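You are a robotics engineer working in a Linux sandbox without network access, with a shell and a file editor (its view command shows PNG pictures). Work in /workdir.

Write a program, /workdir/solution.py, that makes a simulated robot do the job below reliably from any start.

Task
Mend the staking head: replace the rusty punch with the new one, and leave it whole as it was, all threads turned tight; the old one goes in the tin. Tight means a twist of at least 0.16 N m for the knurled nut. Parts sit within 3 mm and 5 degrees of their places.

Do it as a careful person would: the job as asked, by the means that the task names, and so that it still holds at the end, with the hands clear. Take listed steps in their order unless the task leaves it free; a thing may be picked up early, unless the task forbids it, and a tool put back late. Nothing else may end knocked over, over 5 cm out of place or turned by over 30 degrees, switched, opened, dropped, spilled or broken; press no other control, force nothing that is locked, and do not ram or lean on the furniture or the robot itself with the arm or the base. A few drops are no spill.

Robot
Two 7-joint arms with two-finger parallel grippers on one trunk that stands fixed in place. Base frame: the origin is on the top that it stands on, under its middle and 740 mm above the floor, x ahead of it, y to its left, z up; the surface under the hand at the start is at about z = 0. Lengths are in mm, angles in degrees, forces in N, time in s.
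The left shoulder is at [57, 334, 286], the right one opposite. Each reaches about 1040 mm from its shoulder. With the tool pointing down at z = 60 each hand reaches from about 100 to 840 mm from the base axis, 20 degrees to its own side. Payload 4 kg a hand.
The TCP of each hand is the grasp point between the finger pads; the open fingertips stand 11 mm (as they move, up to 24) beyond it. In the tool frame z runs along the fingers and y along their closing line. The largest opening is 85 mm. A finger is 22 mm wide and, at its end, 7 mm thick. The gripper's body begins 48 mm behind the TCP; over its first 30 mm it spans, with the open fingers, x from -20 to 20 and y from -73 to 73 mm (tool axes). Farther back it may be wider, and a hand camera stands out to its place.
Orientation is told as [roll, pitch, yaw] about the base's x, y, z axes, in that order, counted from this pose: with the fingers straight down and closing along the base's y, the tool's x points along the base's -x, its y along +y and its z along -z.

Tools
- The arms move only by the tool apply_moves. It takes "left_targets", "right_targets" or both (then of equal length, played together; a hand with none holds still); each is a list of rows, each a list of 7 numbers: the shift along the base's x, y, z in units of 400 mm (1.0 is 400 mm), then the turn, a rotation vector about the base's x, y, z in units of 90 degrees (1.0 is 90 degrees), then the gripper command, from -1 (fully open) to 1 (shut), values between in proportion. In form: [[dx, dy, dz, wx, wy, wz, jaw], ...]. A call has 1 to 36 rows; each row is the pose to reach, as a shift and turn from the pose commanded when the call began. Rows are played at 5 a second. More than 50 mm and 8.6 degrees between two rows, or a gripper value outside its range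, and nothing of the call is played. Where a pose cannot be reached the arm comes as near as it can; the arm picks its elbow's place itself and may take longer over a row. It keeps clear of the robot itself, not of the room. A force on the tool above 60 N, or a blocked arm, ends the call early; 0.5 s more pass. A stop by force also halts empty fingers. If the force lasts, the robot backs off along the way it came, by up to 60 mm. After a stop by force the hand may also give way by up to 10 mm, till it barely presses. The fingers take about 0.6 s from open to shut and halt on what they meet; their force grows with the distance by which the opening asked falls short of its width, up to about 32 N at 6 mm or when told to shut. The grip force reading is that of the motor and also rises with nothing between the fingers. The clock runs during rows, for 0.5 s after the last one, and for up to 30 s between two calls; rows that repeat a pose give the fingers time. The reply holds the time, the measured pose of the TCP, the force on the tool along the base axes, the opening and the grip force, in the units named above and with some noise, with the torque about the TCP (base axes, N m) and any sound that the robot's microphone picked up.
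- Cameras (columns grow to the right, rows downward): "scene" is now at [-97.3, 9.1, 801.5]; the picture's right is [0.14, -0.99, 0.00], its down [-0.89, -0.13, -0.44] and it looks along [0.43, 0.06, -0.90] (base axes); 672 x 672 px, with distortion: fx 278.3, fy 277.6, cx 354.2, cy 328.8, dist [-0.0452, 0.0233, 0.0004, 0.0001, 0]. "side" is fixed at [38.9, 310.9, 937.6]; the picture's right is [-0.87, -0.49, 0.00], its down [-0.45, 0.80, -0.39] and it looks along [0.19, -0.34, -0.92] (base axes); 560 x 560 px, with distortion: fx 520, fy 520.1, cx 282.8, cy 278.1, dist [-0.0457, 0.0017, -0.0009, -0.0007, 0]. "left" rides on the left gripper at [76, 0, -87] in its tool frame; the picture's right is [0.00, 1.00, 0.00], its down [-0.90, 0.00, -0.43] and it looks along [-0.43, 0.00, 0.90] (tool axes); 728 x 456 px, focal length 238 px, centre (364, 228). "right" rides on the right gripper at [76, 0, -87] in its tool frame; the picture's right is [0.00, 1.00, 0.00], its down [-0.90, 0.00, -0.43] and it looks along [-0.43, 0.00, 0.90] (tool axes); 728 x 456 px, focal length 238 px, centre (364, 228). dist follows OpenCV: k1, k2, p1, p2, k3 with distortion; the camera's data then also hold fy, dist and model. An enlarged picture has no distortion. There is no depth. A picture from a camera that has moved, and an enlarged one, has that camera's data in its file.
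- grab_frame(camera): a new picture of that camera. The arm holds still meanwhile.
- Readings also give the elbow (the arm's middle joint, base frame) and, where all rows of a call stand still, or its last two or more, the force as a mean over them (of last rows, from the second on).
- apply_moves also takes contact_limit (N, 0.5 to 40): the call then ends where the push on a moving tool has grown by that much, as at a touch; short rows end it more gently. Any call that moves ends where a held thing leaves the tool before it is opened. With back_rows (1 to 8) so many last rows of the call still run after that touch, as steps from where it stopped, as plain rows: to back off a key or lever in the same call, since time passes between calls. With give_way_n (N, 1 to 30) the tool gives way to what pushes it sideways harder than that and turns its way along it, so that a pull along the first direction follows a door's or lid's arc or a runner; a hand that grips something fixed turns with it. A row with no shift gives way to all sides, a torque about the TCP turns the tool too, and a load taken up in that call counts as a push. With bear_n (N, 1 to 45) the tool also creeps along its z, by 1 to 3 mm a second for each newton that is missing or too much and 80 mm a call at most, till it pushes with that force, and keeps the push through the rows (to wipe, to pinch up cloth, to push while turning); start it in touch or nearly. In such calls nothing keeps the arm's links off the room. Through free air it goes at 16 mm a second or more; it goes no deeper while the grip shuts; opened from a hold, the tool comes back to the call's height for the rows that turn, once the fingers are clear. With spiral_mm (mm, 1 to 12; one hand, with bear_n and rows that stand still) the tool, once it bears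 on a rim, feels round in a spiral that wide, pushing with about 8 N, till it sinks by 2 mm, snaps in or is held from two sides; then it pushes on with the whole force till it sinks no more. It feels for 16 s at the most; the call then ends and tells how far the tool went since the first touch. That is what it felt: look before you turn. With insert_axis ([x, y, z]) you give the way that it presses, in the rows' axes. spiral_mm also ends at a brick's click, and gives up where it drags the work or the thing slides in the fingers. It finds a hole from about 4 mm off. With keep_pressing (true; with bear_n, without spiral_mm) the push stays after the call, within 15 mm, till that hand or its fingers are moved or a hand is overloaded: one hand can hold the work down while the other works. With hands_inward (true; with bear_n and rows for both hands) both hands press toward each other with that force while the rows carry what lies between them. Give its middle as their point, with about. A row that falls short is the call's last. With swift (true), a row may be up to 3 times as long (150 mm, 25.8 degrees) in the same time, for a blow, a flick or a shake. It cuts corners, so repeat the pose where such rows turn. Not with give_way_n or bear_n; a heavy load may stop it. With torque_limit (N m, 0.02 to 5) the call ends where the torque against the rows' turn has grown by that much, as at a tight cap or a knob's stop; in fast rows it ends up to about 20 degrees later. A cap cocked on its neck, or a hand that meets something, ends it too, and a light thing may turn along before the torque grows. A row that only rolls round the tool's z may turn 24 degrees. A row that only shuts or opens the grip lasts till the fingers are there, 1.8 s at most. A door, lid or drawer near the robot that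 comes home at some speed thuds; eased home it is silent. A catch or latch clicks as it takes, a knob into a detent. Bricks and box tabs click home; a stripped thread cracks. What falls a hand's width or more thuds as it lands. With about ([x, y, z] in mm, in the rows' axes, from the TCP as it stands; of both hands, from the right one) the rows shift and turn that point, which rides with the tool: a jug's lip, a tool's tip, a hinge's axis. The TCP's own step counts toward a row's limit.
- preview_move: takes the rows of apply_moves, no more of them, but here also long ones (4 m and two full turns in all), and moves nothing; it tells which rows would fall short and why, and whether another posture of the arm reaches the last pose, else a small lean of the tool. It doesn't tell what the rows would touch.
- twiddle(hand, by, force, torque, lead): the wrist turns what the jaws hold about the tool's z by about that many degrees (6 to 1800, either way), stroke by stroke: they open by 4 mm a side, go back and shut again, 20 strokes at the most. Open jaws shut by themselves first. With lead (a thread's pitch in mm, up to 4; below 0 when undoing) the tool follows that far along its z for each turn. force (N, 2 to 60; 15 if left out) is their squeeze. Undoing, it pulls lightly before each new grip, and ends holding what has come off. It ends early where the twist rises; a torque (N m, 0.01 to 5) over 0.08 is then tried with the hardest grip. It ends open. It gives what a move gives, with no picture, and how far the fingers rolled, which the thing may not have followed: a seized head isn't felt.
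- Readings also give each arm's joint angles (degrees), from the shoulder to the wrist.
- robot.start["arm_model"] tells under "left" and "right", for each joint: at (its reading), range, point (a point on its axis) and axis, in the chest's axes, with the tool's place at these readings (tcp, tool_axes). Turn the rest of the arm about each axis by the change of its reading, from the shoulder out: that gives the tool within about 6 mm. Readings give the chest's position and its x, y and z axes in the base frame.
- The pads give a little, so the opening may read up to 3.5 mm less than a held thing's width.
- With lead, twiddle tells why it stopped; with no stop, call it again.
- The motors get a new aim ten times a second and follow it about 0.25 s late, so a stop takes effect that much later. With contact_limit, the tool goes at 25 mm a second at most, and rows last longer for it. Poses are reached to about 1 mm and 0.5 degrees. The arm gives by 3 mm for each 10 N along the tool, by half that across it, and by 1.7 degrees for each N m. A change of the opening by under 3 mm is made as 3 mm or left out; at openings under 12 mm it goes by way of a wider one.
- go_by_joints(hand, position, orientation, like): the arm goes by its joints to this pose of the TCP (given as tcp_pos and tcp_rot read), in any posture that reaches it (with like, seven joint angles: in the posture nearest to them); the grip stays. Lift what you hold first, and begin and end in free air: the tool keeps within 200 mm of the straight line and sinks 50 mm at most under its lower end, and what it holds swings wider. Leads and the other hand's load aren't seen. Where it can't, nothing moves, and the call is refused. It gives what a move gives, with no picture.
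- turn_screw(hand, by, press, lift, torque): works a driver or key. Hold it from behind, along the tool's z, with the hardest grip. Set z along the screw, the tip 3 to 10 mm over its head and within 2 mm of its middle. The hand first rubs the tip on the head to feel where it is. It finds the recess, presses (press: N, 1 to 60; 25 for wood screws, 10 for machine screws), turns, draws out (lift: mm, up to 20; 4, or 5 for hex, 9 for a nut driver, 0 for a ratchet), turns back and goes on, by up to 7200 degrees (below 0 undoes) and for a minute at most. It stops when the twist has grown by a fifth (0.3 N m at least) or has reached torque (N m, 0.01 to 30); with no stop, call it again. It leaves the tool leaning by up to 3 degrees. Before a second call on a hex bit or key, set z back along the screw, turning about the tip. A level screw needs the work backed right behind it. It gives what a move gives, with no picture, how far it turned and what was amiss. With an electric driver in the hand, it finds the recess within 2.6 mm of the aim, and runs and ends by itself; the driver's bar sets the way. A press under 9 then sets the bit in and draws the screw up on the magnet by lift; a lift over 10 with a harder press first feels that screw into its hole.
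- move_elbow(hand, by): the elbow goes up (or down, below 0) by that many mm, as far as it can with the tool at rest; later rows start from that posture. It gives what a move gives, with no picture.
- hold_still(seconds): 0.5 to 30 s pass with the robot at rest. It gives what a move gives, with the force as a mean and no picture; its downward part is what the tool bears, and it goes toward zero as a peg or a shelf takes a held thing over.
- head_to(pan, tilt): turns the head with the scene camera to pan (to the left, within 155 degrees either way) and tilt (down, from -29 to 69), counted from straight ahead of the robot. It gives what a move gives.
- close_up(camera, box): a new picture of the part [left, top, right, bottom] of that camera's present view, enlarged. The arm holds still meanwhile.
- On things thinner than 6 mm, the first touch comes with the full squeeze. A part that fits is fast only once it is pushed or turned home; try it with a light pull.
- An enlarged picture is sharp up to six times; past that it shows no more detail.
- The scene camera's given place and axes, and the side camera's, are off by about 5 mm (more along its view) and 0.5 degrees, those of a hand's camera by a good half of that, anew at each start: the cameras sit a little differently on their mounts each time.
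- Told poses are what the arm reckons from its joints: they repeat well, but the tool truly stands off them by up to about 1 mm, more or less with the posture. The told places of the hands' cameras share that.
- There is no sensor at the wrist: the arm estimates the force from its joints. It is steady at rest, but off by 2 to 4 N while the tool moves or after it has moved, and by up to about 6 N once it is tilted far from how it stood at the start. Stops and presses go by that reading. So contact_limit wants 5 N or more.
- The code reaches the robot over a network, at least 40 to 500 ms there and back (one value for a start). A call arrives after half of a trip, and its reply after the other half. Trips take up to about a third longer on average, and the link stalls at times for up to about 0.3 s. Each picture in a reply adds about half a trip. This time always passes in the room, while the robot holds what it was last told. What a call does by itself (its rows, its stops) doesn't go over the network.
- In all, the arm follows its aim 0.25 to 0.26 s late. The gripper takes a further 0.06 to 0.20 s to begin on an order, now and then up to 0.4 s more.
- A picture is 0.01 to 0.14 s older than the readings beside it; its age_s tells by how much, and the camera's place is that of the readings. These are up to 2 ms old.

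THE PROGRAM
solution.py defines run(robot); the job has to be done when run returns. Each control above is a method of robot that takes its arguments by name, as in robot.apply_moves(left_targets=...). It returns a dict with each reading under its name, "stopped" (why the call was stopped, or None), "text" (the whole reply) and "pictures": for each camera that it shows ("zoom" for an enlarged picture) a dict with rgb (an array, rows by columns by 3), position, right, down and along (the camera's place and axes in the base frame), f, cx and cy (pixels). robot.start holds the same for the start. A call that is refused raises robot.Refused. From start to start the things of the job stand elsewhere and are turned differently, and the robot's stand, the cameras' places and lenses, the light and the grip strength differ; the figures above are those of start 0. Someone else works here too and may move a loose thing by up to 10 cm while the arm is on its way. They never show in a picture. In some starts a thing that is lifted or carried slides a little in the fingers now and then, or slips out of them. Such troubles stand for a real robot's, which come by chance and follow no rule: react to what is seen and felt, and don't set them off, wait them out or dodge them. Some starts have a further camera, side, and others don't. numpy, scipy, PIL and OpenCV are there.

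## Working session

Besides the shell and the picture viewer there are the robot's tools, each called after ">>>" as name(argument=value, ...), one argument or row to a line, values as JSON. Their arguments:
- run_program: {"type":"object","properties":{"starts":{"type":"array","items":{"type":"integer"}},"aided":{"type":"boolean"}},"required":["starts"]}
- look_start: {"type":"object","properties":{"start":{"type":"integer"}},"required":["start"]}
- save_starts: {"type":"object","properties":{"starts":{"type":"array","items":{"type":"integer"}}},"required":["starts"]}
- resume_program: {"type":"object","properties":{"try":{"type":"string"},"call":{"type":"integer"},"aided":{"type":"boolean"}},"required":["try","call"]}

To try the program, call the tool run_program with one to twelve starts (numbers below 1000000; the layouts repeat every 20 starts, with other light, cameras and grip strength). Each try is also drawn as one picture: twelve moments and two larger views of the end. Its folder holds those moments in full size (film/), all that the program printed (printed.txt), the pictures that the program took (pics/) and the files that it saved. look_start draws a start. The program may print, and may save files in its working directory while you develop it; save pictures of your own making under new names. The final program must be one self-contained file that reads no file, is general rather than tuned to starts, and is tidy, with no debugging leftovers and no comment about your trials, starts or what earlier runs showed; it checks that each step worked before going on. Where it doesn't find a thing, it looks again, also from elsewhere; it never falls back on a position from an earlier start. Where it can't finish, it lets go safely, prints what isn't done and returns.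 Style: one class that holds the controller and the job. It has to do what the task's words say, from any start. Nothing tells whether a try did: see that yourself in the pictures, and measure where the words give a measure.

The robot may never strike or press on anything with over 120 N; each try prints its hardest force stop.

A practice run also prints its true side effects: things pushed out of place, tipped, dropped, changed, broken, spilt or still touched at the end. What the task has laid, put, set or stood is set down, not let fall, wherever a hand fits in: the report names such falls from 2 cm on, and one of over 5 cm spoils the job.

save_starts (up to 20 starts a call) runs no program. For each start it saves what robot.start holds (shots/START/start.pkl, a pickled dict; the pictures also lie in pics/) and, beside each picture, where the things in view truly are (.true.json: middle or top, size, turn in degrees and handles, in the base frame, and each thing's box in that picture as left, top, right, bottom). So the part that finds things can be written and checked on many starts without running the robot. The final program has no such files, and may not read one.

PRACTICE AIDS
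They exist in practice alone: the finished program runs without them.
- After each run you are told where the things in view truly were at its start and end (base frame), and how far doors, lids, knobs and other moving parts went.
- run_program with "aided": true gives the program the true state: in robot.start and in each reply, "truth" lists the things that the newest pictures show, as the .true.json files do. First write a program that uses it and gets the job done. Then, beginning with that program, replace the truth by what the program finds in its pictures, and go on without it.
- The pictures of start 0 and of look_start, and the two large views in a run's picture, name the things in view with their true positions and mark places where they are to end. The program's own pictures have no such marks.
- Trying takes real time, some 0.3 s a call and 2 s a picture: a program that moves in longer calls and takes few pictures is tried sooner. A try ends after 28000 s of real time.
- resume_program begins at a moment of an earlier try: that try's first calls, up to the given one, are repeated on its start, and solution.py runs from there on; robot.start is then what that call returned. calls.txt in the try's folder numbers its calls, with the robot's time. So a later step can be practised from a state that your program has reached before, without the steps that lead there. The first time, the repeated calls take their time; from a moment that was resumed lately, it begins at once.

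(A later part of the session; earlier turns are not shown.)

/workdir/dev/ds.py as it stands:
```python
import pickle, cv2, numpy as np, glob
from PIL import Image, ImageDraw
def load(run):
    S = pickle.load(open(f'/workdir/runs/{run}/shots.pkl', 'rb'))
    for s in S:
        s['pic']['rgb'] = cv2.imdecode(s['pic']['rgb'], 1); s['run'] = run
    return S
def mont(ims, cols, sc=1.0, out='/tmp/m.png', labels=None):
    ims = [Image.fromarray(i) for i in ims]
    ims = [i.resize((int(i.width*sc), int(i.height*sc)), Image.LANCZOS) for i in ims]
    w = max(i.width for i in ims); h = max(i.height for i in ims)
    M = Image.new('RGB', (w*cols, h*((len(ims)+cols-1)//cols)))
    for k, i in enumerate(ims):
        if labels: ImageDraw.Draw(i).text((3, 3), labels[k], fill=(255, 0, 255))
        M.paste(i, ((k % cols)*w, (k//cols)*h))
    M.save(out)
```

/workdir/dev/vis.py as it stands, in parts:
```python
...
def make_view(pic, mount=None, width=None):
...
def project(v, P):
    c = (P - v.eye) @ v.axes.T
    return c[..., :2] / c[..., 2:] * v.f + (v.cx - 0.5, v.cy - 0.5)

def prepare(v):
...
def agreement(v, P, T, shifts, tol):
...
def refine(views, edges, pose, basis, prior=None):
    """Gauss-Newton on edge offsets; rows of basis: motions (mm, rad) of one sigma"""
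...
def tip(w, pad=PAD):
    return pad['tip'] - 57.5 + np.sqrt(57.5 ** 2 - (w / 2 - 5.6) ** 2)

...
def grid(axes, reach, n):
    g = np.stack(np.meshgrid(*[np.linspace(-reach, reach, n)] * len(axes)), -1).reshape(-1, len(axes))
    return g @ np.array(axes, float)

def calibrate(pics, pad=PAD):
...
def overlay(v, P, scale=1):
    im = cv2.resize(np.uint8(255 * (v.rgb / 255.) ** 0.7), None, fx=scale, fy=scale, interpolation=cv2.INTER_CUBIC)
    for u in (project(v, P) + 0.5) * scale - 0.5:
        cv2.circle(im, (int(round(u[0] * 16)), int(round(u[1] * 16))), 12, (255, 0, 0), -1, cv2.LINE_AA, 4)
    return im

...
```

View /tmp/m.png

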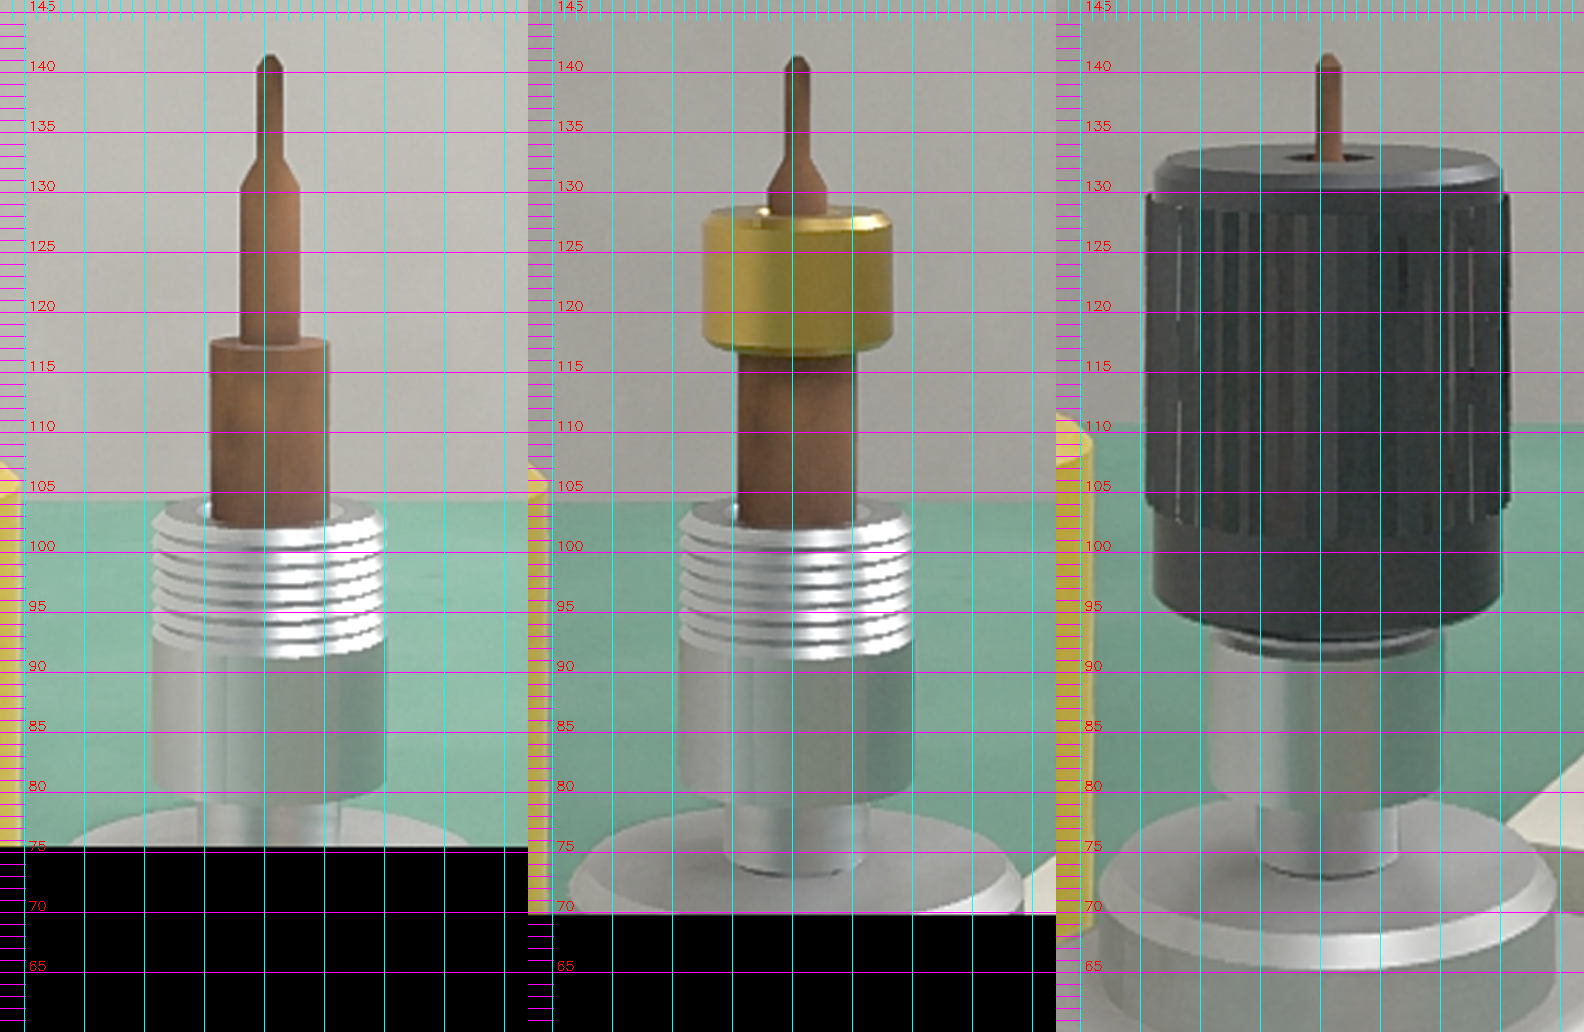

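```bash
cd /workdir/dev; cat >> vis.py <<'EOF'

SHAPES = {
 'cap': dict(outer=[(0, 22.5), (82, 22.5), (84, 20.5)], bore=[]),
 'nut': dict(outer=[(0, 14.5), (7.5, 14.5), (7.5, 15.1), (33, 15.1), (33, 14.5), (34.8, 14.5), (36, 13.3)], bore=[(0, 10), (33, 10), (33, 3.7), (36, 3.7)]),
 'collar': dict(outer=[(0, 7.1), (0.8, 7.9), (10.2, 7.9), (11, 7.1)], bore=[(0, 3.7), (0.9, 2.8), (10.1, 2.8), (11, 3.7)]),
 'punch': dict(outer=[(0, 4.5), (0.5, 5), (24, 5), (24, 2.5), (37, 2.5), (39.5, 1.1), (47, 1.1), (48, 0.4)], bore=[]),
 'holder': dict(outer=[(66, 19), (73.3, 19), (75, 17.3), (75, 6), (82, 6), (82, 9.75), (102.8, 9.75), (104, 8.5)], bore=[(94, 5.3), (103, 5.3), (104, 6.4)]),
}

def inside(shape, Q, margin=0.12):
    z, r = Q[..., 2], np.hypot(Q[..., 0], Q[..., 1])
    o = np.array(shape['outer'], float)
    m = (z > o[0, 0] + margin) & (z < o[-1, 0] - margin) & (r < np.minimum(np.interp(z - margin, *o.T), np.interp(z + margin, *o.T)) - margin)
    if len(shape['bore']):
        m &= r > np.interp(z, *np.array(shape['bore'], float).T, left=-1) + margin
    return m

def outline(shape, eye, gap=0.7):
    """returns theta, segment index a, b, blend, is-ring"""
    o = np.array(shape['outer'], float); al = np.vstack([o, np.array(shape['bore'], float).reshape(-1, 2)])
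    rows = []
    for i, (z, r) in enumerate(al):
        if r < 2: continue
        n = int(np.clip(2 * np.pi * r / gap, 12, 72))
        rows += [(t, i, i, 0, 1) for t in np.arange(n) * 2 * np.pi / n]
    rho, th = np.hypot(eye[0], eye[1]), np.arctan2(eye[1], eye[0])
    for i in range(len(o) - 1):
        (z0, r0), (z1, r1) = o[i], o[i + 1]
        if z1 - z0 < 2: continue
        c = (r0 + (r1 - r0) * (eye[2] - z0) / (z1 - z0)) / rho
        if abs(c) < 1:
            n = int(np.clip((z1 - z0) / gap, 2, 30))
            rows += [(th + s * np.arccos(c), i, i + 1, t, 0) for s in (-1, 1) for t in (np.arange(n) + .5) / n]
    return np.array(rows), al

def points(rows, al):
    th, a, b, t, ring = rows.T
    a, b = al[a.astype(int)], al[b.astype(int)]
    z, r = (a + t[:, None] * (b - a)).T
    c, s = np.cos(th), np.sin(th)
    T = np.where(ring[:, None] > 0, np.c_[-s, c, 0 * c], np.c_[(b - a)[:, 1] * c, (b - a)[:, 1] * s, (b - a)[:, 0]])
    return np.c_[r * c, r * s, z], T / np.linalg.norm(T, axis=1, keepdims=True)

STEPS = 0.3 * 1.13 ** np.arange(50)
def hidden(v, P, solids):
    d = v.eye - P; d /= np.linalg.norm(d, axis=1, keepdims=True)
    Q = P[:, None] + STEPS[None, :, None] * d[:, None]
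    m = np.zeros(len(P), bool)
    for shape, pose in solids:
        m |= inside(shape, (Q - pose[0]) @ pose[1]).any(1)
    if v.tool is not None:
        e = (v.eye - v.tool[0]) @ v.tool[1]; p = (P - v.tool[0]) @ v.tool[1]
        z, y = tip(v.width), v.width / 2
        for lo, hi in (((-11, y + .3, z - 38), (11, y + 7, z)), ((-7, y + 6, z - 38), (7, y + 13, z - 7)), ((-19, y + 1, -70), (19, 70, z - 44)), ((-32, -40, -120), (32, 40, -62))):
            for s in ([1, 1, 1], [1, -1, 1]):
                t0, t1 = (np.array(lo) - p * s) / ((e - p) * s + 1e-9), (np.array(hi) - p * s) / ((e - p) * s + 1e-9)
                m |= np.minimum(t0, t1).max(1).clip(0) < np.maximum(t0, t1).min(1)
    uv = project(v, P); H, W = v.rgb.shape[:2]
    return m | (uv.min(1) < 3) | (uv[:, 0] > W - 4) | (uv[:, 1] > H - 4)

def solid_edges(v, pose, stack, others=(), info=False):
    solids = [(SHAPES[n], (pose[0] + z * pose[1][:, 2], pose[1])) for n, z in stack]
    P, T, I = [], [], []
    for (n, _), (shape, (o, R)) in zip(stack, solids):
        rows, al = outline(shape, (v.eye - o) @ R)
        p, t = points(rows, al); p, t = o + p @ R.T, t @ R.T
        k = ~hidden(v, p, solids + list(others))
        P.append(p[k]); T.append(t[k]); I.append((n, rows[k], o, R))
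    return (np.vstack(P), np.vstack(T), I) if info else (np.vstack(P), np.vstack(T))

def match(v, stack, poses, axes, reach, basis, others=()):
    prepare(v)
    edges = lambda v, pose: solid_edges(v, pose, stack, others)
    px = v.f / np.linalg.norm(poses[0][0] + stack[-1][1] * poses[0][1][:, 2] - v.eye)
    step = max(reach / 14, 2 / px)
    best = None
    for pose in poses:
        P, T = edges(v, pose)
        if len(P) < 20: continue
        sh = grid(axes, reach, 2 * int(reach / step) + 1)
        s = agreement(v, P, T, sh, max(1.5, 0.6 * step * px))
        if best is None or s.max() > best[0]: best = (s.max(), (pose[0] + sh[s.argmax()], pose[1]))
    pose = best[1]
    sh = grid(axes, 2 * step, 13)
    pose = (pose[0] + sh[agreement(v, *edges(v, pose), sh, 1.5).argmax()], pose[1])
    pose = refine([v], edges, pose, basis)
    return pose, agreement(v, *edges(v, pose), np.zeros((1, 3)), 1.5)[0]
EOF
cat > t4.py <<'EOF'
from ds import *; from vis import *
import time,sys
NAME={'guard cap':'cap','knurled nut':'nut','brass collar':'collar','rusty punch':'punch','new punch':'punch'}
def cases(runs):
  rng=np.random.default_rng(0)
  for run in runs:
    S=load(run)
    M={h:calibrate([(s['pic'],s['w']) for s in S if s['tag']=='cal' and s['hand']==h])[0] for h in('left','right')}
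    T={}
    for s in S:
        T.update(s['truth'])
        kind,_,name=s['tag'].partition(' ')
        if name not in NAME: continue
        if run=='007_start2' and 'new punch' in name: break
        if run=='007_start1' and T.get('brass collar',{}).get('centre',[0])[0]==39: break
        v=make_view(s['pic'],M[s['hand']],s['w']); n=NAME[name]; t=T.get(name)
        c=np.array([*T['staking head']['centre'][:2],0.]); I=np.eye(3)
        up=np.diag([3,3,1,.004,.004,1e-6])
        if kind in('look','done','set'):
            o=np.array([*t['centre'][:2],t['foot_top_z'][0]])
            if o[2]>50:
                o=c; stack={'cap':[('cap',66)],'nut':[('holder',0),('punch',94),('nut',97)],'collar':[('holder',0),('punch',94),('collar',118)],'punch':[('holder',0),('punch',94)]}[n]
            else: stack=[(n,0)]
            yield s,v,o,dict(stack=stack,poses=[(o+np.r_[rng.uniform(-4,4,2),0],I)],axes=I[:2],reach=7,basis=up)
        elif kind=='aim':
            o=np.array([*t['centre'][:2],t['foot_top_z'][0]])
            stack={'cap':[('holder',0),('punch',94),('nut',97)],'nut':[('holder',0),('punch',94),('collar',118)],'collar':[('holder',0),('punch',94)],'punch':[('holder',0)]}[n]
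            yield s,v,c,dict(stack=stack,poses=[(c+np.r_[rng.uniform(-4,4,2),0],I)],axes=I[:2],reach=7,basis=up,others=[(SHAPES[n],(o,I))])
        elif kind.startswith('held'):
            o=np.array([*t['centre'][:2],t['foot_top_z'][0]]); X,Y,Z=v.tool[1].T
            o0=o-Y*((o-v.tool[0])@Y)+X*rng.uniform(-3,3)+Z*rng.uniform(-3,3); z=np.zeros(3)
            yield s,v,o,dict(stack=[(n,0)],poses=[(o0,I)],axes=[X,Z],reach=6,basis=np.array([np.r_[3*X,z],np.r_[.3*Y,z],np.r_[3*Z,z],np.r_[z,.03*Y],np.r_[z,.003*X]]))
if __name__=='__main__':
    ims=[];L=[]
    for s,v,o,kw in cases(sys.argv[1:]):
        t=time.time(); pose,q=match(v,**kw)
        print(s['run'],s['hand'],s['tag'].ljust(20),'err',((pose[0]-o)@v.tool[1]).round(2),'intool',((pose[0]-v.tool[0])@v.tool[1]).round(2),'tilt',np.degrees(pose[1][:2,2]).round(1),'q %.2f'%q,'t %.1f'%(time.time()-t))
        ims.append(overlay(v,solid_edges(v,pose,kw['stack'],kw.get('others',()))[0])[:,164:564]); L.append(s['tag'])
    mont(ims[:20],5,1,labels=L); mont(ims[20:40],5,1,labels=L[20:],out='/tmp/m2.png')
EOF
python3 t4.py 007_start4
```

```text
007_start4 left look guard cap       err [ 0.08 -1.17 -0.04] intool [4.7000e-01 1.0000e-01 1.9461e+02] tilt [-0.1 -0. ] q 0.94 t 0.1
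007_start4 left held guard cap       err [0.29 0.01 0.13] intool [ 0.41  0.14 63.86] tilt [-0.1  0.1] q 0.83 t 0.1
007_start4 left held2 guard cap      err [ 0.62 -0.04  0.31] intool [4.200e-01 5.000e-02 6.378e+01] tilt [0.1 0.2] q 0.86 t 0.2
007_start4 left set guard cap        err [ 0.82 -0.68 -0.27] intool [  0.67  -0.58 108.76] tilt [-0.1  0. ] q 0.94 t 0.2
007_start4 left look knurled nut     err [ 0.56 -1.   -1.33] intool [-9.0000e-02 -3.9000e-01  1.7634e+02] tilt [-0.1 -0.1] q 0.68 t 0.3
007_start4 left held knurled nut     err [-0.11  0.31 -0.72] intool [-0.2   0.07 25.08] tilt [ 0.2 -0.3] q 0.66 t 0.2
007_start4 left held2 knurled nut    err [ 0.98  0.63 -0.97] intool [-0.18  0.05 25.04] tilt [-0.2 -0. ] q 0.68 t 0.2
007_start4 left set knurled nut      err [ 1.07 -0.16 -0.88] intool [-0.1   0.46 70.3 ] tilt [ 0.2 -0. ] q 0.74 t 0.2
007_start4 left look brass collar    err [ 0.36 -0.85 -0.63] intool [  0.37  -0.39 172.83] tilt [-0.1 -0.1] q 0.71 t 0.3
007_start4 left held brass collar    err [ 0.13 -0.77  0.12] intool [-0.05 -0.06 25.51] tilt [ 0.2 -0.8] q 0.73 t 0.2
007_start4 left held2 brass collar   err [ 0.16 -0.63  0.06] intool [ 7.000e-02 -2.000e-02  2.535e+01] tilt [ 0.4 -0.5] q 0.74 t 0.2
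007_start4 left set brass collar     err [ 1.76 -0.33 -0.2 ] intool [ 1.57  0.55 69.84] tilt [-0. -0.] q 0.85 t 0.2
007_start4 right look rusty punch     err [ 1.45  0.46 -1.22] intool [  1.26   0.72 185.79] tilt [-0.1 -0.1] q 0.74 t 0.2
007_start4 right held rusty punch     err [-1.89  0.62  1.99] intool [-1.44 -0.14 40.35] tilt [-0.6 -1.3] q 0.61 t 0.2
007_start4 right held2 rusty punch    err [-2.58  0.21  2.82] intool [-1.68 -0.09 40.77] tilt [-0.7 -1.6] q 0.61 t 0.1
007_start4 right set rusty punch      err [0.03 0.04 0.13] intool [ 0.15 -0.29 83.05] tilt [-0.  0.] q 0.89 t 0.2
007_start4 left look new punch       err [0.66 0.07 0.23] intool [-0.27  0.74 92.2 ] tilt [0. 0.] q 0.64 t 0.2
007_start4 left held new punch       err [-0.33  0.05  1.65] intool [-0.88 -0.07 38.3 ] tilt [-0.4  0. ] q 0.75 t 0.2
007_start4 left aim new punch        err [ 0.15 -0.88 -0.13] intool [ 30.01  -0.62 168.86] tilt [-0.1 -0.1] q 0.72 t 0.2
007_start4 left held3 new punch      err [-0.23 -0.22  1.03] intool [-7.300e-01 -2.000e-02  3.792e+01] tilt [-0.1  0. ] q 0.76 t 0.2
007_start4 left done new punch       err [ 0.5  -0.6  -0.24] intool [  0.19   0.41 175.46] tilt [ 0.  -0.1] q 0.65 t 0.2
007_start4 left look brass collar    err [ 1.54 -0.27 -0.53] intool [ 1.16 -0.11 55.09] tilt [-0. -0.] q 0.82 t 0.2
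007_start4 left held brass collar    err [ 0.83 -0.74 -0.19] intool [ 7.900e-01 -2.000e-02  2.501e+01] tilt [ 0.5 -0.7] q 0.73 t 0.2
007_start4 left aim brass collar     err [ 0.49 -0.83 -0.28] intool [2.9590e+01 4.0000e-02 1.8474e+02] tilt [-0.  -0.1] q 0.70 t 0.3
007_start4 left held3 brass collar   err [ 0.18 -0.58  0.48] intool [ 6.300e-01 -1.000e-02  2.524e+01] tilt [ 0.1 -0.7] q 0.73 t 0.2
007_start4 left done brass collar    err [ 0.75 -1.   -1.02] intool [  0.92   0.53 177.72] tilt [-0.  0.] q 0.71 t 0.3
007_start4 left look knurled nut     err [ 1.21  0.03 -1.09] intool [ 1.53  0.33 79.55] tilt [ 0.2 -0. ] q 0.73 t 0.2
007_start4 left held knurled nut     err [ 0.51  0.27 -1.13] intool [ 0.38 -0.04 23.96] tilt [0.4 0.1] q 0.65 t 0.2
007_start4 left aim knurled nut      err [ 0.19 -0.99 -0.62] intool [ 32.46  -0.59 183.62] tilt [-0.  0.] q 0.73 t 0.3
007_start4 left held3 knurled nut    err [ 0.51  0.06 -0.5 ] intool [ 0.4  -0.03 23.91] tilt [ 0.1 -0.5] q 0.66 t 0.2
007_start4 left done knurled nut     err [-0.37 -0.04 -0.81] intool [ -2.17   0.4  177.97] tilt [-0.1 -0. ] q 0.64 t 0.3
007_start4 left look guard cap       err [ 0.73 -0.3  -0.16] intool [  0.63  -0.61 128.4 ] tilt [-0.1  0.1] q 0.95 t 0.2
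007_start4 left held guard cap       err [ 1.09 -0.61 -0.68] intool [ 2.000e-02 -2.300e-01  6.324e+01] tilt [-0.2  0.1] q 0.84 t 0.1
007_start4 left aim guard cap        err [ 0.32 -0.69 -0.82] intool [ 30.8    0.44 213.81] tilt [-0.1 -0.2] q 0.59 t 0.3
007_start4 left held3 guard cap      err [ 0.33 -0.78 -0.32] intool [-0.1  -0.07 63.32] tilt [-0.3 -0.2] q 0.84 t 0.1
007_start4 left done guard cap       err [ 0.33 -0.33 -0.66] intool [  0.29  -0.48 186.53] tilt [-0.1 -0.1] q 0.90 t 0.2
```

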